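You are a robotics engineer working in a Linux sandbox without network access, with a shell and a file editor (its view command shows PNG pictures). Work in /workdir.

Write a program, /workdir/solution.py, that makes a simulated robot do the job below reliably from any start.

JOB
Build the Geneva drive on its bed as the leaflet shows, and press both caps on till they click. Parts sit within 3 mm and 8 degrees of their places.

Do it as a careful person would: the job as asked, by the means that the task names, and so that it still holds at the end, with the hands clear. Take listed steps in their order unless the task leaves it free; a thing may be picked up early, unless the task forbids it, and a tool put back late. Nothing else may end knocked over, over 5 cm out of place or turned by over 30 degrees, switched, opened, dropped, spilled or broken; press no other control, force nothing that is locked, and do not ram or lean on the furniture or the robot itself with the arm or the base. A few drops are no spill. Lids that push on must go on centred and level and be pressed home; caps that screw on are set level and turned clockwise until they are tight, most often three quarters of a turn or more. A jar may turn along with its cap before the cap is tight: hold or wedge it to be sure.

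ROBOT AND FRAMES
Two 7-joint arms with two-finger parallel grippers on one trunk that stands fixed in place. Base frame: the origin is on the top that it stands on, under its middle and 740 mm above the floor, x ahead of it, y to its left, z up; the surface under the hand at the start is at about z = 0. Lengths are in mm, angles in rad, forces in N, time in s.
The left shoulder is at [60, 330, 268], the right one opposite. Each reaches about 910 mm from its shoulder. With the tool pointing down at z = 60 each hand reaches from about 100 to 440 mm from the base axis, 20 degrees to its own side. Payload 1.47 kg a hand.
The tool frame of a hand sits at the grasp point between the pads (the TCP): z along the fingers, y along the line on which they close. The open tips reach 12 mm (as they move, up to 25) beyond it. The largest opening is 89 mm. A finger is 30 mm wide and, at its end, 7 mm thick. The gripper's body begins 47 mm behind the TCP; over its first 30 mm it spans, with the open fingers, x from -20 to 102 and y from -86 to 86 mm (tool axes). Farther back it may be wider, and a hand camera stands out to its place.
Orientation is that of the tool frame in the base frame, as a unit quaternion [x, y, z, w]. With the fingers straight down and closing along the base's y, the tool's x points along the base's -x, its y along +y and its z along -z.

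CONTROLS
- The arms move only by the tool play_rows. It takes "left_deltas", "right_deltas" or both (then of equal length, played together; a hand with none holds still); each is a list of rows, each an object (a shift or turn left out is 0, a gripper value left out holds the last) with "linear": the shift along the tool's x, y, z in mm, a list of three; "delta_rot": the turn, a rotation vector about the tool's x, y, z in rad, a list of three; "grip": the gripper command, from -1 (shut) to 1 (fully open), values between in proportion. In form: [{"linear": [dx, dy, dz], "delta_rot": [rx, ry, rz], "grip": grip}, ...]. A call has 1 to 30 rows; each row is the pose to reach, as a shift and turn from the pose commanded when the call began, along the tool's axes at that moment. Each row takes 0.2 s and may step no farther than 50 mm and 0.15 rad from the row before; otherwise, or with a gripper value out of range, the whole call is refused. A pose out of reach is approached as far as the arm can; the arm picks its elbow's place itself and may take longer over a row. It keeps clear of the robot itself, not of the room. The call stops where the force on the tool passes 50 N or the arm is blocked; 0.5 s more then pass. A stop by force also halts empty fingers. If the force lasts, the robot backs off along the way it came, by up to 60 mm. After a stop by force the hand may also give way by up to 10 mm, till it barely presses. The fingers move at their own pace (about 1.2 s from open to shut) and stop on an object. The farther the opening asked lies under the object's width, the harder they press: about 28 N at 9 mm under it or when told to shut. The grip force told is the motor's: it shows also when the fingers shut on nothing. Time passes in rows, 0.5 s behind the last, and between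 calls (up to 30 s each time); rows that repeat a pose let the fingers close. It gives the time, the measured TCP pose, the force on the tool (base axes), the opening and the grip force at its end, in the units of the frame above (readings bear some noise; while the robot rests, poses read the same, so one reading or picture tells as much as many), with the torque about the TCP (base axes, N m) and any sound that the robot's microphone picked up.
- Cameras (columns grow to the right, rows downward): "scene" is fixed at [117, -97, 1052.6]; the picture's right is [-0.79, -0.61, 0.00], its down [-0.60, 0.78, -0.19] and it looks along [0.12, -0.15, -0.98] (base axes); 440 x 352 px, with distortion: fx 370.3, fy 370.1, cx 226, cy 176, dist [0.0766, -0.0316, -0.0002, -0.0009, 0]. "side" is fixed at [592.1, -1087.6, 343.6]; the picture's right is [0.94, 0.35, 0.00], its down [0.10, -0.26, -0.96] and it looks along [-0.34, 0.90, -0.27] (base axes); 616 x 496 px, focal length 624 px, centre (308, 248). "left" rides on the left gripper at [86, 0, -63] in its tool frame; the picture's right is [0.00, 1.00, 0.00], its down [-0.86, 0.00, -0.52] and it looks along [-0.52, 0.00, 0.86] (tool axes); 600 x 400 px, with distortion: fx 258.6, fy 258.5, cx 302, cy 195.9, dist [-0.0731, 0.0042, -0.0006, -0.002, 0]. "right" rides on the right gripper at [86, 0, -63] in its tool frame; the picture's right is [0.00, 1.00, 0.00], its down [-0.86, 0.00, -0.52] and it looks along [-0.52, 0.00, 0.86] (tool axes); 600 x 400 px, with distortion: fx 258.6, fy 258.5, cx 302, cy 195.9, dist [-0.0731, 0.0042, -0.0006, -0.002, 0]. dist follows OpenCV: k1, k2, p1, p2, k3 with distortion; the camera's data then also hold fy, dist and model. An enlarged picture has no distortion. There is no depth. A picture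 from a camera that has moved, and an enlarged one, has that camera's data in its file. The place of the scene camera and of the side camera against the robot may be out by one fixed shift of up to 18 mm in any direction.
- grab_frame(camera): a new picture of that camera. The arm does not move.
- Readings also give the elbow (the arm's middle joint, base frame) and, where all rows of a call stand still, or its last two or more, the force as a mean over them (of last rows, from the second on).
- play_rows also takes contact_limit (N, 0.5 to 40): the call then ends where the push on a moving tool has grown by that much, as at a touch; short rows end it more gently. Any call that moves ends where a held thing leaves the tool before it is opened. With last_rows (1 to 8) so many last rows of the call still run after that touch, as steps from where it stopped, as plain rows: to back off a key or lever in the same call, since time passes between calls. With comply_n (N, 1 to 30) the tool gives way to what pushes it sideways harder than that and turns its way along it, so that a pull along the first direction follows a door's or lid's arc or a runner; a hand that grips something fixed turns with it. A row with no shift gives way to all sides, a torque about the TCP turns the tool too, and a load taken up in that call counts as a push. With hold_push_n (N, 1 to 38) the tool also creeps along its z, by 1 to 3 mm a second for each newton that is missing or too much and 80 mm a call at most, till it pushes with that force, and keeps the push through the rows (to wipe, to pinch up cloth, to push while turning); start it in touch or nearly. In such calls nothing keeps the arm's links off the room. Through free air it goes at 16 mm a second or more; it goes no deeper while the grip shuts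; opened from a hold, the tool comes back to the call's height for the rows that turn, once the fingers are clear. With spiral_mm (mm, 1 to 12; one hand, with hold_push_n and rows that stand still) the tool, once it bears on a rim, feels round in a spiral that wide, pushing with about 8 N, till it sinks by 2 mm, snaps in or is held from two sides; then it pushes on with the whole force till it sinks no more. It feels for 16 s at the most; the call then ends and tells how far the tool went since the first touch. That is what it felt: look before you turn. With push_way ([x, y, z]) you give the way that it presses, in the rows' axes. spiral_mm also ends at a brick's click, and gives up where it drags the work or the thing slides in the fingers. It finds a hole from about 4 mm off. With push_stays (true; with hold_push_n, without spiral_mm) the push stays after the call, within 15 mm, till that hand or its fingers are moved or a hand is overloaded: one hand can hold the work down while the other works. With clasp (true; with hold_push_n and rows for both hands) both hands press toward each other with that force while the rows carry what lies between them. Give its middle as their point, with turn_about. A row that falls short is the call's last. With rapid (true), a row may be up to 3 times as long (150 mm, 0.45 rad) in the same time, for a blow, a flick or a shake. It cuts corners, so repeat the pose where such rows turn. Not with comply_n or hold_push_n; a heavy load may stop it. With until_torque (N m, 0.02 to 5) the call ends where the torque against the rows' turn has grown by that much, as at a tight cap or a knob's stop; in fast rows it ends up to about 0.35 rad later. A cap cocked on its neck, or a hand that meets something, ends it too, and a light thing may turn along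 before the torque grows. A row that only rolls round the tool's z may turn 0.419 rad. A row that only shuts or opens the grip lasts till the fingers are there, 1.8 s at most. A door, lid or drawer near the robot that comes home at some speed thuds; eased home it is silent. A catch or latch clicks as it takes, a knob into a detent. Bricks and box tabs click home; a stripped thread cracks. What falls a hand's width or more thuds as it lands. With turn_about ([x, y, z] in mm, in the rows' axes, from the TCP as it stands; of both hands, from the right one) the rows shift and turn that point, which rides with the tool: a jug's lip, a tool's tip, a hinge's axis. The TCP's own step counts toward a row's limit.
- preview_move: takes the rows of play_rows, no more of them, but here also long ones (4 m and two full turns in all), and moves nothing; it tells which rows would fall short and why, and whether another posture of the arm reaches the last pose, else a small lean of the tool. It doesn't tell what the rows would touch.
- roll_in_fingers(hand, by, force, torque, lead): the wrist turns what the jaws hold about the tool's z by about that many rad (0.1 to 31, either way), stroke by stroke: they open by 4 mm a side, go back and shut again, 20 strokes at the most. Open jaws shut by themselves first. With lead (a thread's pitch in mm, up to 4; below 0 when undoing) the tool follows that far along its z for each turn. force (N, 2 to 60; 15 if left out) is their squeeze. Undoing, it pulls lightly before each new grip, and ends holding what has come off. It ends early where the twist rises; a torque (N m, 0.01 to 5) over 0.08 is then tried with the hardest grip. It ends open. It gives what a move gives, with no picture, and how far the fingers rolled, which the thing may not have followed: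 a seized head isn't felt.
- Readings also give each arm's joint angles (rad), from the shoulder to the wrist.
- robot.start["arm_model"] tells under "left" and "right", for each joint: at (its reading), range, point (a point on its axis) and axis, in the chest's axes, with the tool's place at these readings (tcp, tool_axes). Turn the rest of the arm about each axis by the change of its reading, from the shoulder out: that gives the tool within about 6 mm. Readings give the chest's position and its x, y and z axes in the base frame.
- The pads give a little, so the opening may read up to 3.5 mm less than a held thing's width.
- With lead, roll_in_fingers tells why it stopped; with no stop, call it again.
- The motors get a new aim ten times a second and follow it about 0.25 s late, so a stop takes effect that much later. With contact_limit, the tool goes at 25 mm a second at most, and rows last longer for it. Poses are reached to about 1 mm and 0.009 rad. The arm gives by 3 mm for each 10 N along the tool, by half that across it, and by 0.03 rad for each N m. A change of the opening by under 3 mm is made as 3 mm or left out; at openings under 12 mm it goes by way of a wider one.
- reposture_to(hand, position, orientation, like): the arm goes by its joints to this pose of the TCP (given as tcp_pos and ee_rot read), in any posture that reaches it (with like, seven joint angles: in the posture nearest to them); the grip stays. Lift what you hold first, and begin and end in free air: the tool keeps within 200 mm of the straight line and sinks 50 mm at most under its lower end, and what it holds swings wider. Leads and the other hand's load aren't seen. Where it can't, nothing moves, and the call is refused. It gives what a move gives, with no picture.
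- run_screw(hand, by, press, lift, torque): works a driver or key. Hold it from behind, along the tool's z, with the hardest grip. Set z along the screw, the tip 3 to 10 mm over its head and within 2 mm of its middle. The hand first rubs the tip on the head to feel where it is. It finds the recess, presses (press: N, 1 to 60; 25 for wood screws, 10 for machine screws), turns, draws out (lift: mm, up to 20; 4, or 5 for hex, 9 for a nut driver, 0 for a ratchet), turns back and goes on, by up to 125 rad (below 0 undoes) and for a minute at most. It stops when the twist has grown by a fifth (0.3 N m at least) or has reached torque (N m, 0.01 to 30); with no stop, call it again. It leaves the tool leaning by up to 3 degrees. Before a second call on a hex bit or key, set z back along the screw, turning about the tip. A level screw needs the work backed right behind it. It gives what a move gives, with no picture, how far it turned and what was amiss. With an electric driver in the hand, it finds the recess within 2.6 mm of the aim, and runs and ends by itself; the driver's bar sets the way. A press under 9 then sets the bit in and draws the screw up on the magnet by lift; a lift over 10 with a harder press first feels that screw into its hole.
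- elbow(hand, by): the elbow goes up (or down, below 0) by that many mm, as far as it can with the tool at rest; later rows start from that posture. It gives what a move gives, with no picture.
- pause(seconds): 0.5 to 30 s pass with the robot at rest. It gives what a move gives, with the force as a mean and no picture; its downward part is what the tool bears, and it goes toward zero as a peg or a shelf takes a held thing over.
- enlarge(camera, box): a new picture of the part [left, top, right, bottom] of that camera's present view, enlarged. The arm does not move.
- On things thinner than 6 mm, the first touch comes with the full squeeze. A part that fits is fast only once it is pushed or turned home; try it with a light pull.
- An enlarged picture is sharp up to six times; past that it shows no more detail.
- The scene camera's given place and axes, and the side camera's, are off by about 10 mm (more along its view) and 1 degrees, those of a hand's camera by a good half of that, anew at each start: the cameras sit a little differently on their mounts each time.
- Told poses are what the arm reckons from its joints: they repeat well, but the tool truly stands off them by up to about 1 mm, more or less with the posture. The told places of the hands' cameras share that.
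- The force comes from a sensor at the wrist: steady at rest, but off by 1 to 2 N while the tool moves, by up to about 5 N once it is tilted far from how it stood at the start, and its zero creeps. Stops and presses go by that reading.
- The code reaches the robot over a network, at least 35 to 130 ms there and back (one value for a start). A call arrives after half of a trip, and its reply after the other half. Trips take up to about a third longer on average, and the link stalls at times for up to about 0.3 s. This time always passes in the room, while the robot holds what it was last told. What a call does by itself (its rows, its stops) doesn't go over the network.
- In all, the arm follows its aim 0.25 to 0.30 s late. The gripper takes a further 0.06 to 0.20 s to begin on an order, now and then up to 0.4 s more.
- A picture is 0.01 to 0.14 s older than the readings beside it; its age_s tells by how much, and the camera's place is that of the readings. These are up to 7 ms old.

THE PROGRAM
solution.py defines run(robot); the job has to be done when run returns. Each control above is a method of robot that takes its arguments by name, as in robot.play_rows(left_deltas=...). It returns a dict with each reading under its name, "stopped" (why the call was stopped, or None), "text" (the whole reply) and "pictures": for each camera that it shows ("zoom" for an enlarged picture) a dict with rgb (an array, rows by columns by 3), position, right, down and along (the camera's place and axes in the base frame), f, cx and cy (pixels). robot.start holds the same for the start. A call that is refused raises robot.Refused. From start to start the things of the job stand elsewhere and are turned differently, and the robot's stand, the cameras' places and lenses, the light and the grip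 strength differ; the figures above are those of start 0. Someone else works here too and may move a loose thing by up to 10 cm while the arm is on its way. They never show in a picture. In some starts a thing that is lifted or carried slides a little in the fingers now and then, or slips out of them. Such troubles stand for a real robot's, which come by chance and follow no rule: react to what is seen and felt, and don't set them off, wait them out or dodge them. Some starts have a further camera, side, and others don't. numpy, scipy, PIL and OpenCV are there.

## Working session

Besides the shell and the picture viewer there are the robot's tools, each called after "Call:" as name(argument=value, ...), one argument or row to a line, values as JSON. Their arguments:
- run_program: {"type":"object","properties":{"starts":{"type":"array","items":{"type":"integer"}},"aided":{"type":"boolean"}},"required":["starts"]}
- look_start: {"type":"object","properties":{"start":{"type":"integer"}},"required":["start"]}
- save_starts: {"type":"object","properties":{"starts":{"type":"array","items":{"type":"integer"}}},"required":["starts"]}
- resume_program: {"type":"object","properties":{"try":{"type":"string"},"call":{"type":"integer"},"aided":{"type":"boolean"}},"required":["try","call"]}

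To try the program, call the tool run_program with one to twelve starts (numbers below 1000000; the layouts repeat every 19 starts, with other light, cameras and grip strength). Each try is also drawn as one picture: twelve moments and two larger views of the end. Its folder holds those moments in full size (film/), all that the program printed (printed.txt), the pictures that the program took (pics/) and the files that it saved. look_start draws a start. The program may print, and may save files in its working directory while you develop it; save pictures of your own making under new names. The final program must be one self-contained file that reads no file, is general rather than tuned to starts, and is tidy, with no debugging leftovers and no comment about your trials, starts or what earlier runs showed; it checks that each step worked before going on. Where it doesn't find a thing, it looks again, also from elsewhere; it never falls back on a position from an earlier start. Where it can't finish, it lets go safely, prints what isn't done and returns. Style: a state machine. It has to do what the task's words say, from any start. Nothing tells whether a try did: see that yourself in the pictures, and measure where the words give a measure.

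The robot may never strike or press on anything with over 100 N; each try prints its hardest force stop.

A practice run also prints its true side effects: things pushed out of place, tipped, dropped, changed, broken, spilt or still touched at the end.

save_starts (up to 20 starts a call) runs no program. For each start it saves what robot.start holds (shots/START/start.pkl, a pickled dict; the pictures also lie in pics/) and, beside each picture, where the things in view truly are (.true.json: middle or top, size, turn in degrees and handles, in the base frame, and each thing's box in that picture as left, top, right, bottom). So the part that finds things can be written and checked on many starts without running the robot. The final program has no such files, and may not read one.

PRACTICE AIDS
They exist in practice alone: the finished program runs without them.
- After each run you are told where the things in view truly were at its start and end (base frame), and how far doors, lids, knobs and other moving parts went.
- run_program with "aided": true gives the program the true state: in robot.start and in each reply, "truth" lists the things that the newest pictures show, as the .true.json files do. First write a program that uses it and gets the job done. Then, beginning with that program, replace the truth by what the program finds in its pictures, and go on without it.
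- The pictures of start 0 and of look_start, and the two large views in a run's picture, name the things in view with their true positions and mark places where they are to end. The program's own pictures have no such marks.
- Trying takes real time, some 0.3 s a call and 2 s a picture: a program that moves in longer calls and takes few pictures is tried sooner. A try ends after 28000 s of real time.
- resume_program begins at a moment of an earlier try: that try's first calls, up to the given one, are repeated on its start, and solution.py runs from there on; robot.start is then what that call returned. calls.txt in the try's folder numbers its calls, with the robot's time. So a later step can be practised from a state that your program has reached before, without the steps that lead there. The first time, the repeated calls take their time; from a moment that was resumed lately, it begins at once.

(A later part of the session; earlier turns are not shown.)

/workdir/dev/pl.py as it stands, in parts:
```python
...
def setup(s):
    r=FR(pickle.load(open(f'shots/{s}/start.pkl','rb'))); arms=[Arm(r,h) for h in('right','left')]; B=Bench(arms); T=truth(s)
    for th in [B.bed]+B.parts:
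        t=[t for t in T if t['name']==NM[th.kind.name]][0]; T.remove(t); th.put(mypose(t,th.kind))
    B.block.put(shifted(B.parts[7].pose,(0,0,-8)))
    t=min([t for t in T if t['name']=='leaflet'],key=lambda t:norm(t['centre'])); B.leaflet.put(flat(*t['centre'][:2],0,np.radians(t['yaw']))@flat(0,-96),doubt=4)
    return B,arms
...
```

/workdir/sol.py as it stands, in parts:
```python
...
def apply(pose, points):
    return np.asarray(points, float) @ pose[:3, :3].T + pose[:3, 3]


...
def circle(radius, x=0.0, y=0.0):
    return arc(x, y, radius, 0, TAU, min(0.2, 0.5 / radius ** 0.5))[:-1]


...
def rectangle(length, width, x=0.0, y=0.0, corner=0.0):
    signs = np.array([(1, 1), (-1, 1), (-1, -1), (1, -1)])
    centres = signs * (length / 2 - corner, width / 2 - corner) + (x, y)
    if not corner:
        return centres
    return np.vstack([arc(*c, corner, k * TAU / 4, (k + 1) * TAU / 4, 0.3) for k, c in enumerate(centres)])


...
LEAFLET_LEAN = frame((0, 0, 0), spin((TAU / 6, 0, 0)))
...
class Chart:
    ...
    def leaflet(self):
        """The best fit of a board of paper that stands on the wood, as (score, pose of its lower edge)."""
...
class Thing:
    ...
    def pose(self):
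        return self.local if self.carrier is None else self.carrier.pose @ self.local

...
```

```bash
cd /workdir; cat src/50_look.py src/60_build.py
```

```text
# ------------------------------------------------------------------ looking

RESTING = (4, 4, 0.4, 0.003, 0.003, 0.1)
FREE = (10, 10, 10, 0.04, 0.04, 0.06)


def screens(bench, arm, thing):
    """What may hide a thing from an arm's camera."""
    near = [other for other in (bench.bed, bench.block, *bench.parts)
            if other.known and other is not thing and norm(other.middle - thing.middle) < other.shape.radius + thing.shape.radius + 60]
    return [(fingers_shape(round(arm.opening)), arm.pose)] + [(other.shape, other.pose) for other in near]


def surroundings(thing, reach):
    corners = apply(thing.pose, thing.shape.corners)
    return np.vstack([corners + step for step in reach * np.array([(1, 0, 0), (-1, 0, 0), (0, 1, 0), (0, -1, 0)])])


def match(view, kind, pose, others, reach, turn, slack=RESTING):
    """The best fit of a thing within reach mm and turn rad of a pose, as (score, pose)."""
    turns = np.arange(-1, 1.01, 0.06 / turn) * min(turn, kind.period / 2) if turn and kind.period else [0]
    ranges = (-1.8, -0.9, 0, 0.9, 1.8) if slack[2] > 3 else [0]
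    toward = unit(view.eye - apply(pose, kind.shape.middle))
    poses = [shifted(pose @ flat(yaw=yaw), toward * step * slack[2]) for yaw in turns for step in ranges]
    starts = [start for _, start in sweep(view, kind.shape, poses, reach, others, 55)[:3]]
    coarse = view.reduced(int(np.clip(kind.shape.radius * view.scale(pose[:3, 3]) / 50, 1, 4)))
    starts += [refine(coarse, kind.shape, start, slack, others) for start in starts[:2]]
    fits = []
    for start in starts:
        pose = refine(view, kind.shape, start, slack, others)
        score, count = support(view, kind.shape, pose, others)
        fits.append((score * min(count / 30, 1), pose))
    return max(fits, key=lambda fit: fit[0])


def locate(bench, arm, thing, reach, turn=0.0, slack=RESTING):
    """Looks closely at a thing and corrects its pose; tells whether it is there."""
    view = arm.camera.close_up(surroundings(thing, reach + 6))
    score, pose = match(view, thing.kind, thing.pose, screens(bench, arm, thing), reach, turn, slack)
    if score > 0.45:
        thing.put(pose, thing.carrier)
    return score > 0.45


def take_stock(bench, view, wanted, doubt):
    """Searches a wide picture for those of the wanted things whose places aren't known."""
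    robot = [MAST] + [arm.balls(arm.joints) for arm in bench.arms]
    chart = Chart(view, np.vstack(robot))
    for arm in bench.arms:
        for prism in fingers_shape(round(arm.opening)).prisms:
            chart.cover(Shape(prism), arm.pose)
    if not bench.leaflet.known or bench.leaflet.doubt > doubt:
        score, pose = chart.leaflet()
        if score > 1.1:
            bench.leaflet.put(pose, doubt=doubt + 4)
    if bench.leaflet.known:
        chart.cover(LEAFLET, bench.leaflet.pose @ LEAFLET_LEAN)
    for thing in bench.things():
        chart.cover(thing.shape, thing.pose)
    for thing in sorted(wanted, key=lambda thing: SEARCH_ORDER.index(thing.kind)):
        for score, pose in [] if thing.known else chart.candidates(thing.kind):
            if score > 0.53 and all(norm(pose[:3, 3] - place) > 20 for place in thing.mistaken):
                thing.put(pose, doubt=doubt)
                chart.cover(thing.shape, pose)
                if thing.kind is POINTER_KIND:
                    bench.block.put(shifted(pose, (0, 0, -thing.kind.rest)), doubt=doubt)
                    chart.cover(BLOCK, bench.block.pose)
                break


def align_scene(bench, camera, view):
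    """Corrects the scene camera's place by the bed, whose pose is known well; tells whether that worked."""
    others = [(thing.shape, thing.pose) for thing in bench.parts if thing.fitted]
    score, pose = match(view, BED_KIND, bench.bed.pose, others, 60, 0.06, (15, 15, 12, 0.015, 0.015, 0.03))
    if score < 0.45:
        return False
    step = inv(view.pose) @ bench.bed.pose @ inv(pose) @ view.pose
    view.pose, camera.fix = view.pose @ step, camera.fix @ step
    return True


def fit_mount(sightings, bed):
    """From pairs of a told camera place and the bed's pose before that camera: the camera's fix, the bed, the misfit."""
    marks = np.vstack([np.c_[rectangle(200, 120), np.full(4, 15)], [(CRANK_POST, 0, 76), (STAR_POST, 0, 76)]])

    def unpack(figures):
        return frame(figures[:3], spin(figures[3:6])), bed @ flat(figures[6], figures[7], 0, figures[8])

    def misfit(figures):
        fix, place = unpack(figures)
        errors = [apply(told @ fix @ seen, marks) - apply(place, marks) for told, seen in sightings]
        return np.r_[np.ravel(errors), figures[:3] / 5, figures[3:6] * 80]

    result = least_squares(misfit, np.zeros(9), x_scale=[1, 1, 1, 0.005, 0.005, 0.005, 1, 1, 0.005])
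    return *unpack(result.x), np.abs(result.fun[:-6]).max()


def viewpoints(arm, target, distance, turn=0.0, aside=0.0):
    """Tool poses from which the camera has a point ahead of it (or that far aside), the most upright first."""
    bearing = arm.linkage.polar(frame(target))[0]
    for (tilt, share), change in product(((0, 1), (0, 0.6), (0.4, 0.6), (0.8, 0.4), (1.1, 0.2)), (1, 1.25, 0.8, 1.5)):
        axes = pointing_down(bearing + share * turn, tilt)
        yield frame(target - axes @ apply(arm.mount, (aside, 0, distance * change)), axes)


# ------------------------------------------------------------------ the job


class State(Enum):
    SURVEY, SEARCH, CHOOSE, CALIBRATE, APPROACH, GRASP, CARRY, ALIGN, INSERT, RELEASE, PRESS, CHECK, RECOVER, FINISH, END = range(15)


class Trouble(Exception):
    """A step didn't work."""


class Builder:
    """The state machine; each state is the method of its name, and returns the next."""

    def __init__(self, robot):
        self.robot = robot
        self.arms = [Arm(robot, "right"), Arm(robot, "left")]
        self.scene, self.scene_aligned = Camera(robot, "scene"), False
        self.bench = Bench(self.arms)
        self.arm = self.part = self.plan = self.lookouts = None
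        self.troubles = Counter()

    def run(self):
        state = State.SURVEY
        while state is not State.END:
            try:
                state = getattr(self, state.name.lower())()
            except (Trouble, self.robot.Refused) as trouble:
                print(f"{state.name.lower()}: {trouble}")
                self.troubles[self.part] += 1
                state = State.END if state is State.FINISH else State.RECOVER

    # ---- moving about

    @property
    def held(self):
        return self.part if self.part and isinstance(self.part.carrier, Arm) else None

    def stow(self, arm):
        """Folds an arm away at its own side."""
        if arm.stowed:
            return
        if self.bench.leaflet.known:
            self.travel(arm, arm.rest, WIDEST)
        else:
            above = arm.polar()
            above[1:3] = min(above[1], 520), 420
            arm.play(arm.swing(above, arm.linkage.polar(arm.rest)), WIDEST)
        arm.repose(arm.rest, STOWED)
        arm.stowed = True

    def travel(self, arm, goal, opening=None):
        """Takes an arm to a pose by a clear way, with the other arm stowed."""
        if arm.stowed:
            for other in self.arms:
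                self.stow(other)
            arm.repose(arm.rest, arm.linkage.posture(arm.rest))
            arm.stowed, self.arm = False, arm
        for _ in range(3):
            poses = self.bench.room(arm).route(goal, opening or arm.opening, self.held)
            if poses is None:
                raise Trouble("no clear way")
            arrived = arm.play(poses, opening)
            if arm.reply["stopped"]:
                raise Trouble(arm.reply["stopped"])
            arm.raise_elbow(not arrived)
            if arrived:
                return
        raise Trouble("the arm falls short")

    def face(self, arm, target, *manner):
        """Brings an arm's camera to look at a point; tells whether there is a place to do so from."""
        room = self.bench.room(arm)
        for pose in viewpoints(arm, target, *manner):
            if pose[2, 3] > self.bench.cruise + 30 and room.gap(pose, WIDEST) > 15 and room.reaches(pose, 12):
                self.travel(arm, pose, WIDEST)
                return True
        return False

    # ---- finding things

    def wanted(self):
        """The things to look for now: first the bed, then the parts."""
        things = self.bench.parts if self.bench.bed.known and any(arm.calibrated for arm in self.arms) else [self.bench.bed]
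        return [thing for thing in things if not thing.known]

    def survey(self):
        for arm in self.arms:
            self.stow(arm)
        view, bed = self.scene.panorama(), self.bench.bed
        if not self.scene_aligned and bed.known and not bed.doubt:
            self.scene_aligned = align_scene(self.bench, self.scene, view)
        take_stock(self.bench, view, self.wanted(), 4 if self.scene_aligned else 35)
        self.lookouts = product(((0, 330), (1.2, 330), (0.5, 600), (-0.7, 400), (1.9, 250)), self.arms)
        return State.SEARCH if self.wanted() else State.CHOOSE

    def search(self):
        """Looks for what is missing from one more place, with a hand's camera."""
        for (bearing, distance), arm in self.lookouts:
            bearing *= -np.sign(arm.linkage.shoulder[1])
            target = arm.linkage.from_polar(np.r_[bearing, distance, 0, 0, 0, 0, 0])[:3, 3]
            if self.face(arm, target, 520):
                take_stock(self.bench, arm.camera.panorama(2), self.wanted(), 4 if arm.calibrated else 25)
                return State.SEARCH if self.wanted() else State.CHOOSE
        print("not found:", ", ".join(thing.kind.name for thing in self.wanted()))
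        return State.CHOOSE if self.bench.bed.known and self.next_part().known else State.FINISH

    def calibrate(self):
        """Learns where the arm's camera truly sits, from several looks at the bed."""
        arm, bed, sightings = self.arm, self.bench.bed, []
        for manner in ((420, 0, 0), (230, -1.4, 0), (260, 0, 100), (260, 0, -100), (230, 1.4, 0)):
            if self.face(arm, bed.middle, *manner):
                view = arm.camera.close_up(surroundings(bed, 15 + bed.doubt))
                score, pose = match(view, BED_KIND, bed.pose, screens(self.bench, arm, bed), 25 + bed.doubt, 0.06, FREE)
                if score < 0.45:
                    return self.lose(bed)
                sightings.append((view.pose @ inv(arm.camera.fix), inv(view.pose) @ pose))
                bed.put(flat(*pose[:2, 3], 0, yaw_of(pose)), doubt=10)
        if len(sightings) < 3:
            raise Trouble("no place to see the bed from")
        fix, place, misfit = fit_mount(sightings, bed.pose)
        if misfit > 2.5:
            raise Trouble("the looks at the bed disagree")
        arm.camera.fix, arm.calibrated = fix, True
        bed.put(place)
        return State.SURVEY if self.part is None else State.CHOOSE

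    def lose(self, thing):
        self.troubles[self.part] += 1
        thing.forget()
        return State.SURVEY

    # ---- fitting one part

    def next_part(self):
        return next((part for part in self.bench.parts if not part.fitted), None)

    def choose(self):
        bench = self.bench
        if not any(arm.calibrated for arm in self.arms):
            self.arm = min(self.arms, key=lambda arm: norm(arm.linkage.shoulder - bench.bed.middle))
            return State.CALIBRATE
        self.part = part = self.next_part()
        if part is None or self.troubles[part] > 6:
            return State.FINISH
        if not part.known:
            return State.SURVEY
        self.plan = plan_move(bench, part, twins(part.kind, part.home), sorted(self.arms, key=lambda arm: arm is not self.arm))
        if self.plan is None:
            raise Trouble(f"no way to take the {part.kind.name} to its place")
        self.arm = self.plan.arm
        return State.APPROACH if self.arm.calibrated else State.CALIBRATE

    def above_part(self):
        return drawn_back(self.part.pose @ self.plan.grasp, self.bench.cruise - self.part.pose[2, 3])

    def approach(self):
        """Goes over the part and looks at it; plans anew if it isn't as was thought."""
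        arm, part, bench = self.arm, self.part, self.bench
        self.travel(arm, self.above_part(), WIDEST)
        before, reach = part.pose, 14 + part.doubt
        view, others = arm.camera.close_up(surroundings(part, reach + 6)), screens(bench, arm, part)
        rivals = [other for other in bench.parts if other is part or {other.kind, part.kind} == {SHORT_KIND, TALL_KIND} and not other.fitted]
        fits = {rival: match(view, rival.kind, before, others, reach, np.pi if part.doubt else 0.12) for rival in rivals}
        found = max(fits, key=lambda rival: fits[rival][0])
        if fits[found][0] < 0.45:
            return self.lose(part)
        if found is not part:
            part.local, part.doubt = found.local, found.doubt
        found.put(fits[found][1])
        if found is not part:
            return State.CHOOSE
        if part.kind is POINTER_KIND:
            bench.block.put(shifted(part.pose, (0, 0, -part.kind.rest)))
        turn = yaw_of(part.pose) - yaw_of(before)
        if norm(part.middle - apply(before, part.shape.middle)) > 10 or abs(wrap(turn, part.kind.period or 1e-9)) > 0.12:
            return State.CHOOSE
        part.put(part.pose @ flat(yaw=wrap(turn, part.kind.period or 1e-9) - turn))
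        return State.GRASP

    def grasp(self):
        arm, part, grip = self.arm, self.part, self.plan.grip
        tool = part.pose @ self.plan.grasp
        arm.play(straight(arm.pose, self.above_part()), grip.width + PLAY)
        low = shifted(tool, (0, 0, 18))
        if not arm.play(straight(arm.pose, low, 20) + straight(low, tool, 6), contact_limit=5):
            raise Trouble("the hand met something on its way down")
        if not locate(self.bench, arm, part, 6):
            arm.move(drawn_back(tool, self.bench.cruise), 20)
            return self.lose(part)
        tool = part.pose @ self.plan.grasp
        arm.move(frame(tool[:3, 3], arm.pose[:3, :3]), 3)
        arm.grip(grip.width - 10)
        if not arm.holds(grip.width):
            raise Trouble(f"the jaws closed to {arm.opening:.0f} mm")
        rise = self.bench.cruise - part.pose[2, 3]
        part.put(part.pose, arm)
        part.local[1, 3] -= apply(part.local, (grip.x, 0, grip.low))[1]
        low = shifted(arm.pose, (0, 0, 18))
        arm.play(straight(arm.pose, low, 6) + straight(low, drawn_back(arm.pose, rise), 20))
        return State.CARRY

    def tool_for(self, pose, rise=0.0):
        """Where the tool has to be for the held part to stand that far above a pose."""
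        return pose @ flat(z=rise) @ inv(self.part.local)

    def goal(self):
        """The held part's home, turned the way that is nearest to the plan."""
        home, period = self.part.home, self.part.kind.period
        turn = yaw_of(self.plan.goal) - yaw_of(home)
        return home @ flat(yaw=turn - (wrap(turn, period) if period else 0))

    def sight(self):
        """Looks at the held part and at what it goes onto."""
        arm, part, bench = self.arm, self.part, self.bench
        if not arm.holds(self.plan.grip.width):
            raise Trouble(f"the {part.kind.name} is not in the hand")
        locate(bench, arm, part, 5, slack=(0.7, 0.7, 2, 0.01, 0.01, 0.02))
        if not locate(bench, arm, bench.bed, 8, slack=(4, 4, 0.7, 0.003, 0.003, 0.02)):
            raise Trouble("the bed is not where it was")
        if part.base is not bench.bed:
            locate(bench, arm, part.base, 2, 0.2, slack=(0.4, 0.4, 0.3, 0.003, 0.003, 0.05))

    def carry(self):
        self.travel(self.arm, self.tool_for(self.goal(), self.bench.cruise + 10 - self.part.home[2, 3]))
        self.sight()
        return State.ALIGN

    def align(self):
        """Brings the part down to just above its place, and looks again from there."""
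        arm, part = self.arm, self.part
        arm.move(self.tool_for(self.goal(), self.bench.cruise - part.home[2, 3]), 20)
        if not arm.move(self.tool_for(self.goal(), part.depth + 8), 15, contact_limit=5):
            raise Trouble(f"the {part.kind.name} met something on its way down")
        self.sight()
        arm.move(self.tool_for(self.goal(), part.depth + 3), 3, contact_limit=5)
        return State.INSERT

    @property
    def height(self):
        """How far the part stands above its home."""
        return self.part.pose[2, 3] - self.part.home[2, 3]

    def slide(self, to, step, limit):
        """Lowers the held part to a height, giving way sideways; tells whether it got there."""
        self.arm.lift(to - self.height, step=step, comply_n=1, contact_limit=limit)
        return self.height < max(to, 0) + 2

    def feel(self):
        """Feels round for the way in."""
        arm = self.arm
        arm.play([arm.pose] * 3, hold_push_n=8, spiral_mm=4, push_way=(-arm.pose[2, :3]).tolist())

    def wiggle(self):
        """Turns the part to and fro under a light push."""
        arm, pose = self.arm, self.part.pose
        for way in (1, -1):
            for turn in (0.02, 0.04, 0.06, 0.08):
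                if self.height < 2:
                    return
                start = self.part.pose
                arm.play([frame(start[:3, 3], pose[:3, :3]) @ flat(yaw=way * turn) @ inv(self.part.local)] * 3,
                         hold_push_n=4, push_way=(-arm.pose[2, :3]).tolist())

    def insert(self):
        part = self.part
        if not self.slide(max(part.depth - 9, 1), 1, 14):
            self.feel()
        if self.height > 14:
            self.slide(13, 5, 12)
        self.slide(-3, 1, 5)
        if self.height > 2 and part.kind.period:
            self.wiggle()
        if self.height > (8 if part.kind is CAP_KIND else 2):
            raise Trouble(f"the {part.kind.name} stops {self.height:.1f} mm short")
        return State.RELEASE

    def release(self):
        arm, part = self.arm, self.part
        pose = part.pose
        arm.grip(self.plan.grip.width + PLAY)
        part.put(self.goal() if part.kind is not CAP_KIND else shifted(self.goal(), (0, 0, pose[2, 3] - part.home[2, 3])), part.base)
        arm.lift(self.bench.cruise - part.home[2, 3], step=15)
        return State.PRESS if part.kind is CAP_KIND else State.CHECK

    def press(self):
        """Pushes on a cap with the shut fingertips, ever harder, till it clicks."""
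        arm, part = self.arm, self.part
        arm.grip(0)
        axes = pointing_down(yaw_of(arm.pose))
        tool = frame(apply(part.pose, (0, 0, 15)) - axes @ (0, 0, tip_reach(0)), axes)
        arm.move(shifted(tool, (0, 0, 8)), 15)
        arm.move(shifted(tool, (0, 0, -6)), 2, contact_limit=3)
        clicked = False
        for push in (10, 20, 30, 38):
            if not clicked:
                arm.play([arm.pose] * 8, hold_push_n=push)
                clicked = "snap" in str(arm.reply.get("heard"))
        arm.lift(35, step=15)
        if not clicked:
            raise Trouble("the cap hasn't clicked")
        part.put(self.goal(), part.base)
        return State.CHECK

    def check(self):
        arm, part = self.arm, self.part
        arm.grip(WIDEST)
        locate(self.bench, arm, self.bench.bed, 4, slack=(2, 2, 0.7, 0.003, 0.003, 0.02))
        if part.base is not self.bench.bed:
            locate(self.bench, arm, part.base, 2, 0.3, slack=(0.4, 0.4, 0.3, 0.003, 0.003, 0.05))
        if not locate(self.bench, arm, part, 3, slack=(0.5, 0.5, 2, 0.005, 0.005, 0.05)):
            raise Trouble(f"the {part.kind.name} is not seen in its place")
        part.put(part.seat @ flat(yaw=yaw_of(part.local)), None)
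        part.carrier, part.fitted = part.base, True
        return State.CHOOSE

    def recover(self):
        arm, part = self.arm, self.part
        if self.troubles[part] > 3:
            return State.END
        if self.held and arm.holds(self.plan.grip.width):
            arm.lift(self.bench.cruise - part.pose[2, 3], step=8)
            return State.CARRY
        if part:
            part.forget()
            arm.grip(min(arm.opening + PLAY, WIDEST))
            arm.lift(max(130 - arm.pose[2, 3], 0), step=15)
        return State.SURVEY

    def finish(self):
        for arm in self.arms:
            self.stow(arm)
        return State.END


def run(robot):
    Builder(robot).run()
```

```bash
cd /workdir; cat dev/wrap.py dev/s.py dev/l.sh dev/m.py dev/pl.py dev/util.py dev/ed.py; cat build.sh dbuild.sh; ls runs; nproc
```

```text
# ======== dev wrapper
import pickle, time, traceback
np.set_printoptions(precision=1, suppress=True, linewidth=250)
LOG = open("log.txt", "w"); SHOTS = []; CTX = dict(clock=0, call=0, truth=None, state="", B=None, n=0)
def log(*a): print(f"{CTX['clock']:6.1f} #{CTX['call']}", *a, file=LOG, flush=True)
NM = {'bed':'drive bed','star wheel':'star wheel','crank wheel':'crank wheel','dial':'index dial','handle':'crank handle','pointer':'dial pointer','tall collar':'tall collar','short collar':'short collar','cap':'post cap','roller':'pin roller'}
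KNOWN = ("clock", "text", "pictures", "stopped", "truth", "chest position", "chest axes")
T0 = time.time()
def guard():
    if CTX["clock"] > 2200 or CTX["call"] > 1500 or time.process_time() > 900: log("GUARD"); raise SystemError("dev guard")
def rel():
    B = CTX["B"]; p = B.held
    if not p or CTX["state"] not in ("insert", "release", "align"): return ""
    pose = B.arm.tool_pose(CTX["r"]) @ p.local; d = pose[:3, 3] - p.home[:3, 3]
    return f"rel {d @ pointing_down(yaw_of(B.arm.pose)) * (1, 1, -1)} {np.degrees(rotvec(pose @ inv(B.goal())))}"
class Spy:
    def __init__(s, r): s._r = r; s.start = r.start; s.Refused = r.Refused
    def __getattr__(s, name):
        f = getattr(s._r, name)
        def call(**k):
            r = f(**k); guard(); CTX["call"] += 1; CTX["r"] = r; CTX["clock"] = r.get("clock", CTX["clock"])
            if r.get("truth"): CTX["truth"] = r["truth"]
            if name == "enlarge": return r
            h = k.get("hand") or ("left" if "left_deltas" in k else "right" if "right_deltas" in k else CTX["B"].arm.side)
            rows = k.get(h + "_deltas", [])
            extra = {a: b for a, b in r.items() if a not in KNOWN and not a.startswith(("left_", "right_")) and "allow a turn" not in a}
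            opts = {a: b for a, b in k.items() if "deltas" not in a and a not in ("hand", "position", "orientation", "like", "push_way")}
            g = lambda key: np.array(r.get(h + key, []))
            log("  ", name[:4], h[0], len(rows), np.array(rows[-1]["linear"]) if rows else "", opts or "", "p", g("_tcp_pos"), "F", g("_mean force") if h + "_mean force" in r else g("_ft_force"), "T", g("_ft_torque") * 100, "o", g("_opening"), (r.get("stopped") or "").replace("; the commanded pose is now the measured one", "").replace("the force on the tool changed by as much as was asked", "LIMIT"), {a: b for a, b in extra.items() if "stopped" not in a} or "", rel())
            return r
        return call
def truth_err(kind, pose):
    T = [t for t in CTX["truth"] or [] if t["name"] == NM.get(kind.name)]
    if not T: return ""
    m = apply(pose, kind.shape.middle); t = min(T, key=lambda t: norm(m - t["centre"]))
    dy = np.degrees(wrap(yaw_of(pose) - np.radians(t["yaw"]) - np.pi * (kind in (CRANK_KIND, HANDLE_KIND)), kind.period)) if kind.period else 0
    return f"err {m - t['centre']} {dy:.1f} tilt {t['tilt']}"
_match = match
def match(view, kind, pose, others, *a, **k):
    t = time.process_time(); sc, p = _match(view, kind, pose, others, *a, **k); CTX["n"] += 1
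    log(f"  fit{CTX['n']} {kind.name} {sc:.2f} n={support(view, kind.shape, p, others)[1]} moved", apply(p, kind.shape.middle) - apply(pose, kind.shape.middle), np.degrees(rotvec(p @ inv(pose))), truth_err(kind, p), f"{time.process_time() - t:.1f}s")
    im = np.ascontiguousarray(np.clip(view.rgb, 0, 255).astype(np.uint8)[:, :, ::-1]); raw = cv2.imencode(".png", im)[1]
    for q in view.edges(kind.shape, p, 6, others)[1]: cv2.circle(im, tuple(np.round(q * 16).astype(int)), 14, (0, 255, 0), -1, cv2.LINE_AA, 4)
    cv2.putText(im, f"{CTX['n']} {CTX['state']} {kind.name} {sc:.2f}", (5, 22), 0, 0.75, (255, 255, 0), 2); cv2.imwrite(f"fit{CTX['n']:03d}.jpg", im)
    B = CTX["B"]
    pickle.dump(dict(raw=raw, cam=view.pose, f=view.f, centre=view.centre, kind=kind.name, start=pose, pose=p, args=a, kw=k, state=CTX["state"], truth=CTX["truth"], tool=B.arm.pose if B.arm else None, opening=B.arm.opening if B.arm else None,
                     others=[(next((n for n, v in globals().items() if v is s and n.isupper()), "FINGERS"), at) for s, at in others]), open(f"fit{CTX['n']:03d}.pkl", "wb"))
    return sc, p
_fit_mount = fit_mount
def fit_mount(*a):
    r = _fit_mount(*a); log("  mount", r[0][:3, 3], np.degrees(rotvec(r[0])), "misfit %.2f" % r[2], truth_err(BED_KIND, r[1])); return r
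_take_stock = take_stock
def take_stock(bench, view, wanted, doubt):
    _take_stock(bench, view, wanted, doubt); CTX["n"] += 1; cv2.imwrite(f"fit{CTX['n']:03d}.jpg", np.clip(view.rgb, 0, 255).astype(np.uint8)[:, :, ::-1])
    log(f"  stock{CTX['n']}", "; ".join(t.kind.name + " " + (truth_err(t.kind, t.pose)[4:].replace(" tilt 0", "") or str(t.middle) if t.known else "MISSING " + str([(q["centre"], q["tilt"]) for q in CTX["truth"] or [] if q["name"] == NM[t.kind.name]])) for t in wanted))
def traced(name):
    f = getattr(Builder, name)
    def g(self):
        CTX["state"] = name; CTX["B"] = self
        extra = ""
        if name == "approach": extra = f"{self.plan.arm.side} pick {self.plan.arm.linkage.polar(self.part.pose @ self.plan.grasp)[[1, 3, 5]] * (1, 57.3, 57.3)} place {self.plan.arm.linkage.polar(self.plan.goal @ self.plan.grasp)[[1, 3]] * (1, 57.3)}"
        log(name.upper(), self.part.kind.name if self.part else "", extra)
        try: return f(self)
        except Exception as e: log("!!", type(e).__name__, e); raise
    setattr(Builder, name, g)
for s in State:
    if s is not State.END: traced(s.name.lower())
_run = run
def run(robot):
    CTX["truth"] = robot.start.get("truth"); _run(Spy(robot)); log("END", time.process_time())
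# summary of runs: python3 dev/s.py RUN [all]
import sys, glob, re, numpy as np
np.set_printoptions(precision=1, suppress=True, linewidth=200)
for d in sorted(glob.glob(f'/workdir/runs/{sys.argv[1]}_*'), key=lambda d: int(d.split('start')[-1])):
    L = open(d + '/log.txt').read().splitlines(); o = []; part = ''; state = ''; last = None; ins = []; sp = ''
    for l in L:
        m = re.match(r' *([\d.]+) #(\d+) ([A-Z]{3,}) ?(.*)', l)
        if m:
            if m[3] == 'RELEASE' and last: ins.append(part[:4] + sp + '(%.1f,%.1f,%.1f)' % tuple(last)); sp = ''
            state = m[3]
            if state == 'APPROACH': part = m[4]
        r = re.search(r'rel \[([^]]*)\]', l)
        if r: last = list(map(float, r[1].split()))
        if 'spiral' in l: sp += '@'
        if 'hold_push_n\': 4' in l: sp += '~'
        if '!!' in l or 'MISSING' in l or 'thud' in l or 'mount' in l and 'misfit' in l and len(sys.argv) > 2: o.append(re.sub(' +', ' ', l)[:260] if 'thud' not in l else l[:12] + ' thud ' + part[:12] + ' ' + re.search(r' p \[[^]]*\]', l)[0])
    print(d.split('start')[-1], 'END' if 'END' in L[-1] else 'CRASH', L[-1].split()[0], ' '.join(ins)); print(*('     ' + x + '\n' for x in o), end='')
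#!/bin/sh
# dev/l.sh RUN FROM TO : compact log between clock times
awk -v a=$2 -v b=$3 '$1>=a && $1<=b' /workdir/runs/$1*/log.txt | sed -e 's/  */ /g' -e 's/\[ /[/g' -e "s/'//g" -e 's/contact_limit/lim/' -e 's/stopped in row/stop/' -e 's/(\(left\|right\) hand)//' -e 's/ [0-9.]*s$//' -e 's/ T \[[^]]*\]//' | cut -c1-${4:-200}
# montage: python3 dev/m.py rundir n1 n2 ... -> v/m.jpg
import sys, cv2, numpy as np, glob
d = sys.argv[1]
if not d.startswith('runs'): d = glob.glob(f'runs/{d}*')[0]
ims = [cv2.resize(cv2.imread(f'{d}/fit{int(n):03d}.jpg'), (600, 400)) for n in sys.argv[2:]]
c = 2 if len(ims) <= 4 else 3
while len(ims) % c: ims.append(np.zeros_like(ims[0]))
cv2.imwrite('v/m.jpg', np.vstack([np.hstack(ims[i:i + c]) for i in range(0, len(ims), c)]))
from util import *
from tab import truth
import sys
class FR:
    def __init__(s,st): s.start=st
NM={'bed':'drive bed','star wheel':'star wheel','crank wheel':'crank wheel','dial':'index dial','handle':'crank handle','pointer':'dial pointer','tall collar':'tall collar','short collar':'short collar','cap':'post cap','roller':'pin roller'}
def mypose(t,kind):
    p=flat(0,0,0,np.radians(t['yaw'])+np.pi*(kind in(CRANK_KIND,HANDLE_KIND))); p[:3,3]=np.array(t['centre'])-p[:3,:3]@kind.shape.middle; p[2,3]=kind.rest; return p
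def setup(s):
    r=FR(pickle.load(open(f'shots/{s}/start.pkl','rb'))); arms=[Arm(r,h) for h in('right','left')]; B=Bench(arms); T=truth(s)
    for th in [B.bed]+B.parts:
        t=[t for t in T if t['name']==NM[th.kind.name]][0]; T.remove(t); th.put(mypose(t,th.kind))
    B.block.put(shifted(B.parts[7].pose,(0,0,-8)))
    t=min([t for t in T if t['name']=='leaflet'],key=lambda t:norm(t['centre'])); B.leaflet.put(flat(*t['centre'][:2],0,np.radians(t['yaw']))@flat(0,-96),doubt=4)
    return B,arms
if __name__=='__main__':
  for s in map(int,sys.argv[1:]):
    B,arms=setup(s); o=[]; t0=time.time()
    for p in B.parts:
        pl=plan_move(B,p,twins(p.kind,p.home),arms)
        if pl is None: o.append(p.kind.name[:5]+':NONE')
        else:
            a=pl.arm; tilt=np.degrees(a.linkage.polar(p.pose@pl.grasp)[5])
            h1=drawn_back(p.pose@pl.grasp,B.cruise-p.pose[2,3]); h2=shifted(pl.goal@pl.grasp,(0,0,B.cruise-pl.goal[2,3]))
            a.pose=a.rest; a.joints=STOWED; r1=B.room(a).route(h1,89)
            a.pose=h1; a.joints=a.linkage.posture(h1); p.put(h1@inv(pl.grasp),a); r2=B.room(a).route(h2,pl.grip.width,p)
            o.append(f"{p.kind.name[:5]}:{a.side[0]}{tilt:.0f}/{pl.merit:.0f}"+('k' if pl.grip.x else '')+('' if r1 else '!1')+('!2' if not r2 else f'^{max(q[2,3] for q in r2):.0f}' if max(q[2,3] for q in r2)>max(h1[2,3],h2[2,3])+1 else ''))
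        p.put(p.home,p.base); p.fitted=True
    print(s,' '.join(x for x in o if ':r0/1' not in x or '!' in x or '^' in x),f'{time.time()-t0:.0f}s',flush=True)
import sys; sys.path.insert(0,'/workdir')
import pickle, cv2, numpy as np, time
from sol import *
from mont import mont
np.set_printoptions(precision=2, suppress=True, linewidth=200)
def mkview(z):
    U,_,Vt=np.linalg.svd(np.array([z['right'],z['down'],z['along']]).T)
    return View(z['rgb'],frame(z['position'],U@Vt),z['f'],(z['cx'],z['cy']))
def draw(v,items,k=1,others=()):
    im=cv2.resize(np.ascontiguousarray(v.rgb[:,:,::-1]),None,fx=k,fy=k,interpolation=cv2.INTER_CUBIC)
    for sh,pose in items:
        _,px,_=v.edges(sh,pose,4,[o for o in list(items)+list(others) if o[1] is not pose])
        for p in px: cv2.circle(im,tuple(np.round(((p+.5)*k-.5)*16).astype(int)),12,(0,255,0) if sh is not BED else (255,0,255),-1,cv2.LINE_AA,4)
    return im
SH={'drive bed':BED,'short collar':SHORT_COLLAR,'tall collar':TALL_COLLAR,'crank wheel':CRANK,'pin roller':ROLLER,'star wheel':STAR,'crank handle':HANDLE,'index dial':DIAL,'dial pointer':POINTER,'post cap':CAP,'pointer block':BLOCK}
def truepose(t,sh=None):
    sh=sh or SH[t['name']]; p=flat(0,0,0,np.radians(t['yaw']))
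    p[:3,3]=np.array(t['centre'])-p[:3,:3]@sh.middle; p[2,3]=t['foot_top_z'][0]; return p
def sub(f,a,b):
    s=open('/workdir/'+f).read(); assert s.count(a)==1,(f,s.count(a),a); open('/workdir/'+f,'w').write(s.replace(a,b))
#!/bin/sh
cd /workdir; cat src/*.py > solution.py; cp solution.py sol.py
#!/bin/sh
cd /workdir; ./build.sh; cat sol.py dev/wrap.py > solution.py; python3 -m pyflakes sol.py 2>/dev/null; python3 -c "import sol"
002_start0
003_start5
004_start0
005_start18
006_start3
007_start3
008_start14
008_start4
009_start0
009_start1
009_start2
009_start3
009_start4
009_start5
009_start6
009_start7
009_start8
009_start9
010_start10
010_start11
010_start12
010_start13
010_start14
010_start15
010_start16
010_start17
010_start18
011_start18
012_start0
012_start10
012_start18
012_start9
013_start18
014_start18
015_start0
015_start10
015_start18
015_start9
016_start0
016_start1
016_start2
016_start3
016_start4
016_start5
016_start6
016_start7
2
```

View /workdir/start0/pics/000_side.png

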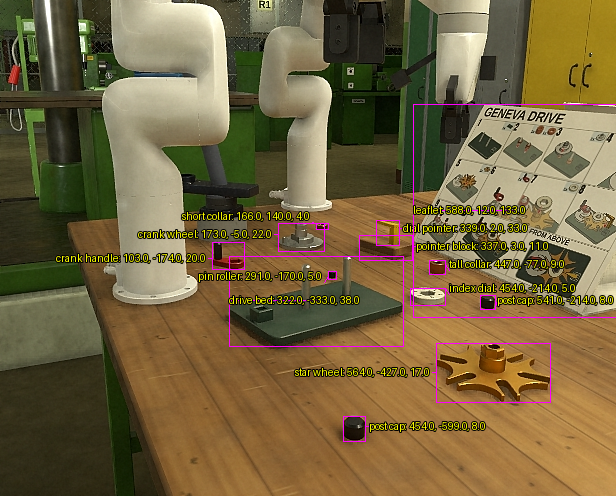

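```bash
cd /workdir; cat dev/tab.py; cat > dev/lay.py <<'E'
from pl import *
ims=[]
for s in range(19):
    B,arms=setup(s)
    im=np.full((400,300,3),255,np.uint8)
    P=lambda p:(int(150-0*p[0]-p[1]*0.0+0),0)
    im=np.full((250,380,3),255,np.uint8)
    def P(p): return (int(190-p[1]/4),int(210-p[0]/4))
    for a in arms:
        cv2.circle(im,P(a.linkage.shoulder),15,(0,0,0),-1); cv2.circle(im,P(a.linkage.shoulder),int(725/4),(200,200,200),1); cv2.circle(im,P(a.linkage.shoulder),int(206/4),(200,200,200),1)
    cv2.circle(im,P((0,0)),12,(0,0,0),-1)
    cols={'bed':(200,200,120),'star wheel':(255,0,0),'crank wheel':(0,0,255),'dial':(0,160,0),'handle':(0,120,255),'pointer':(0,200,200),'pointer block':(150,150,150)}
    for t in [B.bed,B.block]+B.parts:
        for pr in t.shape.prisms:
            cv2.fillPoly(im,[np.array([P(q) for q in apply(t.pose,np.c_[pr.outline,np.zeros(len(pr.outline))])])],cols.get(t.kind.name,(0,0,0)) if not(t is B.bed and pr is not t.shape.prisms[0]) else (0,0,0))
    cv2.polylines(im,[np.array([P(q) for q in apply(B.leaflet.pose@LEAFLET_LEAN,[(-210,0,0),(210,0,0),(210,305,0),(-210,305,0)])])],True,(255,0,255))
    cv2.putText(im,str(s),(5,20),0,0.7,(0,0,0),2); cv2.rectangle(im,(0,0),(379,249),(0,0,0))
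    ims.append(im)
ims.append(np.zeros_like(ims[0]))
cv2.imwrite('v/lay.png',np.vstack([np.hstack(ims[i:i+4]) for i in range(0,20,4)]))
E
python3 dev/lay.py
```

```text
from util import *
import json,glob
def truth(s):
    T={}
    for f in sorted(glob.glob(f'shots/{s}/pics/*.true.json')):
        j=json.load(open(f)); j=j if isinstance(j,list) else j.get('things',j)
        for t in j: T.setdefault((t['name'],tuple(t['centre'])),dict(t,cams=[]))['cams'].append(f.split('_')[-1][:2])
    return list(T.values())
if __name__=='__main__':
  for s in range(19):
    st=pickle.load(open(f'shots/{s}/start.pkl','rb')); T=truth(s)
    S={h:Linkage(st['arm_model'][h],np.array(st['chest position'])).shoulder[:2] for h in('left','right')}
    o=[]
    for t in T:
        c=np.array(t['centre'][:2]); n=t['name']
        o.append(f"{n.replace('drive ','').replace(' wheel','').replace('crank h','h').replace('dial p','p').replace('index ','').replace('pin ','').replace('post ','').replace(' collar','').replace('pointer b','b')[:7]}:{norm(c-S['left']):.0f}/{norm(c-S['right']):.0f}"+('' if 'sc' in t['cams'] else '*'))
    print(s,S['left'].round(),' '.join(sorted(o)))
```

View /workdir/v/lay.png

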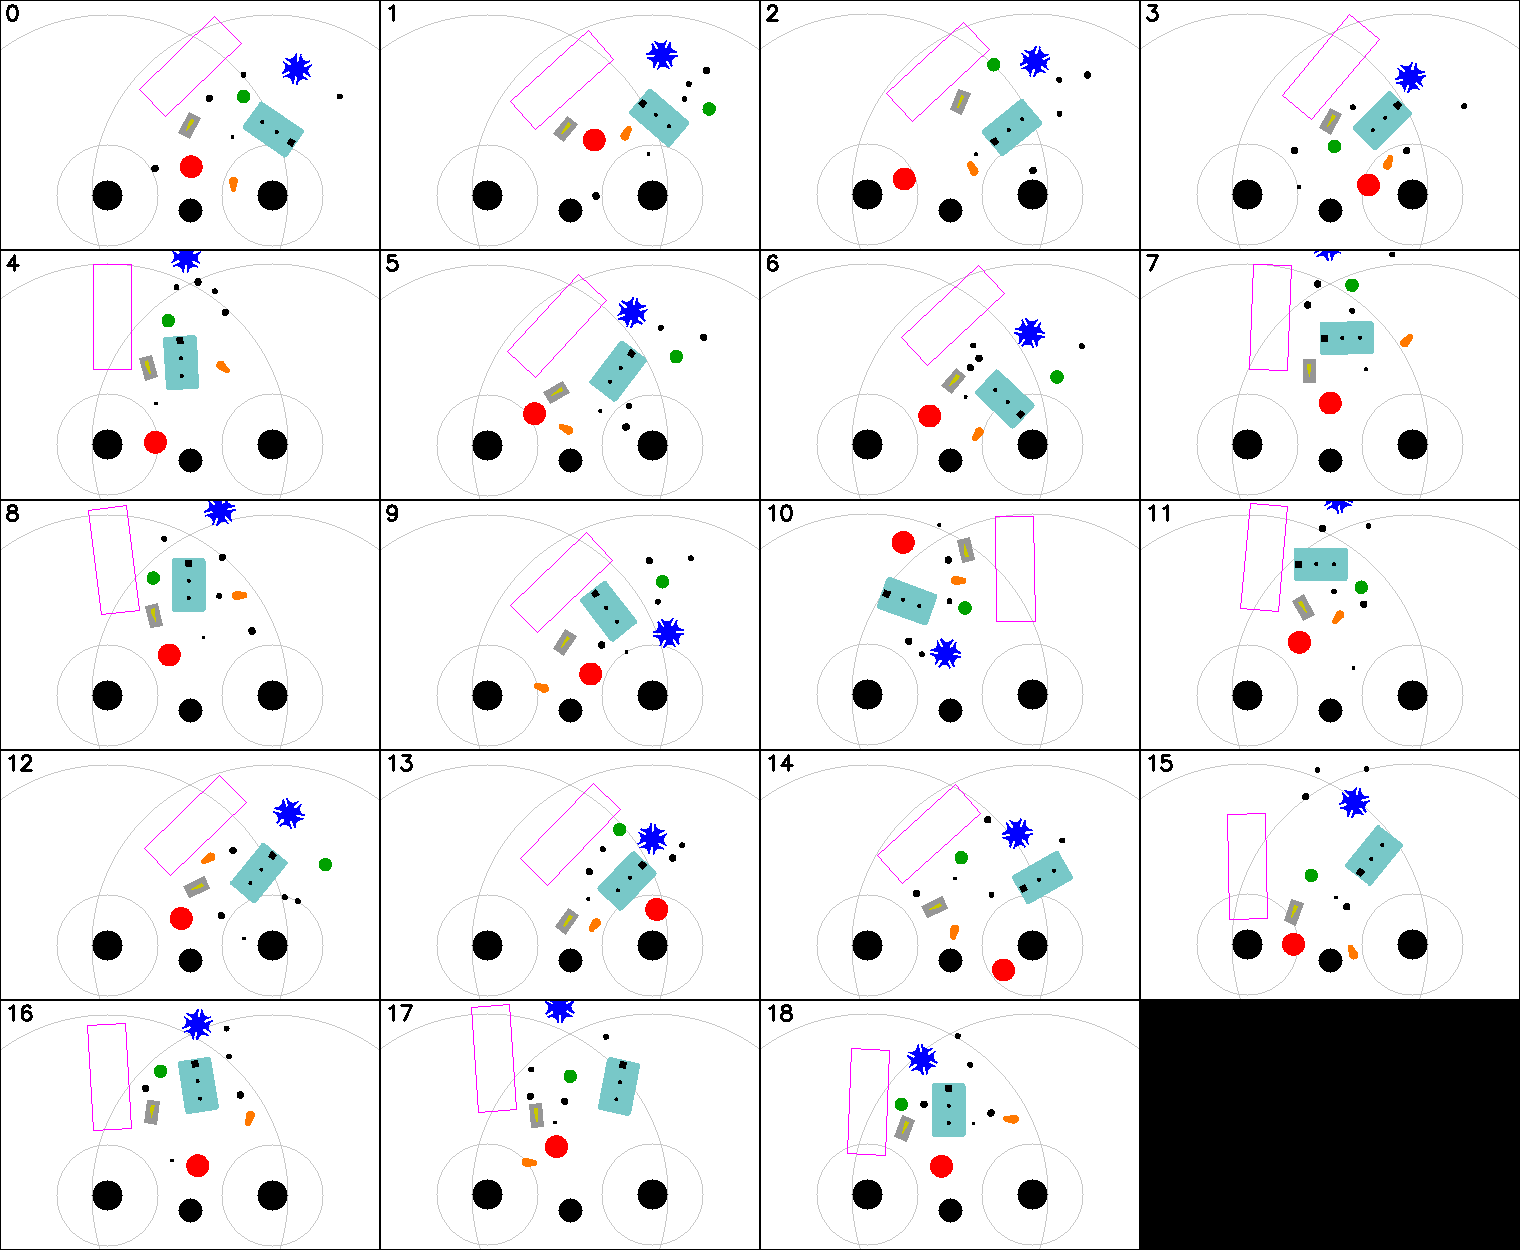

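```bash
cd /workdir; python3 dev/s.py 016 | cut -c1-220 | awk 'NR<=60'; python3 dev/pl.py $(seq 0 18)
```

```text
0 END 214.0 shor(-1.6,0.5,-0.1)
      43.0 #26 !! Trouble the looks at the bed disagree
       193.2 #123 !! Trouble the arm falls short
       209.4 #138 !! Trouble no way to take the tall collar to its place
       214.0 #149 !! Trouble no way to take the tall collar to its place
1 END 199.2 
      41.5 #25 !! Trouble the looks at the bed disagree
       74.1 #48 !! Trouble the looks at the bed disagree
       107.4 #71 !! Trouble the looks at the bed disagree
       199.2 #134 !! Trouble the looks at the bed disagree
2 CRASH 593.8 
3 END 213.5 shor(-0.4,0.6,-0.7)
      181.5 #102 !! Trouble the looks at the bed disagree
       195.7 #116 !! Trouble no way to take the tall collar to its place
       204.6 #127 !! Trouble no way to take the tall collar to its place
       213.5 #138 !! Trouble no way to take the tall collar to its place
4 END 225.6 shor(0.1,-0.5,-0.4) tall(-1.0,0.6,-0.3)
      205.6 #119 !! Trouble the arm falls short
       212.3 #126 !! Trouble the arm falls short
       218.9 #133 !! Trouble the arm falls short
       225.6 #140 !! Trouble the arm falls short
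5 END 116.5 
      87.1 #51 !! Trouble the looks at the bed disagree
       101.3 #65 !! Trouble no way to take the short collar to its place
       108.8 #76 !! Trouble no way to take the short collar to its place
       116.5 #87 !! Trouble no way to take the short collar to its place
6 END 174.6 shor(-0.8,0.3,-1.5)
      139.2 #79 !! Trouble the arm falls short
       155.0 #93 !! Trouble no way to take the tall collar to its place
       164.7 #104 !! Trouble no way to take the tall collar to its place
       174.6 #115 !! Trouble no way to take the tall collar to its place
7 END 450.1 shor(-0.5,-0.6,-0.5) tall(-2.1,-0.0,-0.9) cran(-0.8,0.2,-0.8) roll@(-0.6,-0.3,-1.2) star(0.1,-1.0,-0.3) hand(-0.1,-0.1,0.1)
      302.2 #171 !! Trouble the roller stops 7.8 mm short
       427.1 #255 !! Trouble the arm falls short
       435.4 #263 !! Trouble the arm falls short
       442.8 #271 !! Trouble the arm falls short
       450.1 #279 !! Trouble the arm falls short
0 tall :r11/13 handl:l0/13 point:r-21/12 7s
1 short:r-21/14 rolle:r-21/11 11s
2 short:l-21/13 3s
3 tall :l0/15 crank:l0/14 handl:l0/12 4s
4 short:r11/16 star :r32/14 cap:l0/15 5s
5 short:l0/15 rolle:l0/14 cap:l0/14 3s
6 tall :l0/15 star :r-11/14 handl:l0/13 dial:r-11/16 point:l21/11 cap:l0/14 7s
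7 tall :l0/14 star :r52/14 cap:r21/14 6s
8 star :r21/14 cap:l0/15 4s
9 rolle:l0/13 star :r-11/14 point:r0/7 4s
10 crank:l0/12 rolle:l11/14 point:l0/12 4s
11 tall :r11/14 star :r41/14 5s
12 short:l0/15 rolle:l0/8 cap:l11/14 cap:r-11/15 4s
13 crank:l0/14 rolle:l0/14 handl:l0/14 4s
14 crank:r-21/11^192 handl:r-11/11 point:r-11/13 4s
15 tall :l0/14 handl:l-11/13k cap:l11/15 cap:r11/14 4s
16 star :r11/14 4s
17 star :l32/14 5s
18  4s
```

```bash
cd /workdir; for s in 0 4 6; do grep -h "other arm" runs/016_start$s/log.txt | head -3 | cut -c1-420; done; head -5 runs/016_start0/calls.txt | cut -c1-200; cat dev/x_head.py; grep -h "out of reach" runs/016_start7/log.txt | head -4 | cut -c1-400
```

```text
 188.5 #118    play l 10 [ -44.5  199.2 -134.4]  p [ 253.  -279.5  310.5] F [-0.4 -0.7 -0.5] T [  6. -11.   1.] o 88.8  {'left hand out of reach, approached as far as the arm can': 'row 8 (row 8: the arm would meet the other arm; short by 34.0 mm and 0.07 rad)'} 
 190.4 #120    play l 4 [-28.7  58.1 -23.6]  p [ 253.6 -279.9  311.6] F [-0.5 -0.3 -0.2] T [  3. -10.   0.] o 88.8  {'left hand out of reach, approached as far as the arm can': 'row 2 (row 2: the arm would meet the other arm; short by 35.0 mm and 0.07 rad)'} 
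 192.3 #122    play l 4 [-29.7  58.1 -22.9]  p [ 253.6 -279.9  311.5] F [-0.5 -0.2 -0.3] T [  1. -11.   0.] o 88.8  {'left hand out of reach, approached as far as the arm can': 'row 2 (row 2: the arm would meet the other arm; short by 35.0 mm and 0.07 rad)'} 
 201.0 #114    play r 20 [-194.5  -32.1  -12.4]  p [137.3 128.8 143.7] F [-0.5 -1.  -2. ] T [14. -8.  1.] o 23.9  {'right hand out of reach, approached as far as the arm can': 'row 8 (row 8: the arm would meet the other arm; short by 7.0 mm and 0.087 rad)'} 
 202.9 #116    play r 20 [-164.9  100.7   -1.8]  p [137.5 129.2 144.4] F [-0.2 -1.1 -2. ] T [15. -2.  0.] o 23.9  {'right hand out of reach, approached as far as the arm can': 'row 2 (row 2: the arm would meet the other arm; short by 10.0 mm and 0.14 rad)'} 
 204.7 #118    play r 20 [-164.9  100.4   -1.5]  p [137.5 129.2 144.4] F [-0.3 -1.  -1.8] T [14. -4.  0.] o 23.9  {'right hand out of reach, approached as far as the arm can': 'row 2 (row 2: the arm would meet the other arm; short by 10.0 mm and 0.14 rad)'} 
 133.6 #74    play l 17 [-76.3  35.  174.1]  p [ 211.5 -233.3  350.2] F [-0.1 -0.4  0.2] T [ 5. -1. -1.] o 88.8  {'left hand out of reach, approached as far as the arm can': 'row 13 (row 13: the arm would meet the other arm; short by 25.0 mm and 0.0 rad)'} 
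 136.1 #76    play l 6 [ -1.   -0.  176.5]  p [ 211.3 -233.4  349.9] F [-0.4 -0.2  0. ] T [ 4. -5. -1.] o 88.8  {'left hand out of reach, approached as far as the arm can': 'row 3 (row 3: the arm would meet the other arm; short by 44.0 mm and 0.0 rad)'} 
 138.3 #78    play l 6 [  0.7  -0.3 176.5]  p [ 210.6 -232.4  350. ] F [-0.2 -0.4 -0.1] T [ 6. -2. -1.] o 88.8  {'left hand out of reach, approached as far as the arm can': 'row 3 (row 3: the arm would meet the other arm; short by 44.0 mm and 0.0 rad)'} 
1 4.6 s play_rows
2 7.7 s reposture_to
3 12.3 s play_rows
4 16.8 s play_rows
5 20.1 s reposture_to
import numpy as np, time
from scipy.spatial.transform import Rotation
np.set_printoptions(precision=2, suppress=True, linewidth=250)
LOG = open("log.txt", "w")
def show(tag, r, h, full=False):
    g = lambda k: np.array(r.get(h + k, []))
    extra = {a: b for a, b in r.items() if a not in ("clock", "text", "pictures", "stopped", "truth", "chest position", "chest axes") and not a.startswith(("left_", "right_")) and "allow a turn" not in a}
    print(f"{r['clock']:.1f}", tag, "p", g("_tcp_pos"), "q", np.degrees((Rotation.from_quat(g("_ee_rot"))*Rotation.from_quat([1,0,0,0])).as_euler("zyx")), "F", g("_mean force") if h + "_mean force" in r else g("_ft_force"), "T", g("_ft_torque") * 100, "o", g("_opening"), r.get("stopped") or "", extra or "", file=LOG, flush=True)
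    if full: print(r["text"], file=LOG, flush=True)
def rows(robot, h, L, tag="", full=False, **k):
    R = [dict(linear=list(map(float, l[:3])), delta_rot=list(map(float, l[3:6])) or [0, 0, 0]) for l in L]
    r = robot.play_rows(**{h + "_deltas": R}, **k); show(f"{tag} {L[-1]} {k}", r, h, full); return r
  36.1 #18    elbo r 0  {'by': 200} p [ 473.2 -176.4  512.4] F [ 0.  -0.1  0.1] T [1. 1. 0.] o 88.8  {'right hand out of reach, approached as far as the arm can': 'row 1'} 
 171.9 #89    elbo l 0  {'by': 200} p [438.4 528.2 509.7] F [ 0.1 -0.1  0.2] T [ 1.  1. -1.] o 88.8  {'left hand out of reach, approached as far as the arm can': 'row 1'} 
 367.6 #206    elbo r 0  {'by': 200} p [474.8 -57.8 134.8] F [-2.6 -0.1 -3.9] T [ -3.  -6. -16.] o 28.1  {'right hand out of reach, approached as far as the arm can': 'row 1'} 
 389.7 #223    elbo r 0  {'by': 200} p [ 469.2 -300.8  114.6] F [0.1 0.1 0.2] T [-3.  1.  0.] o 88.8  {'right hand out of reach, approached as far as the arm can': 'row 1'} 
```

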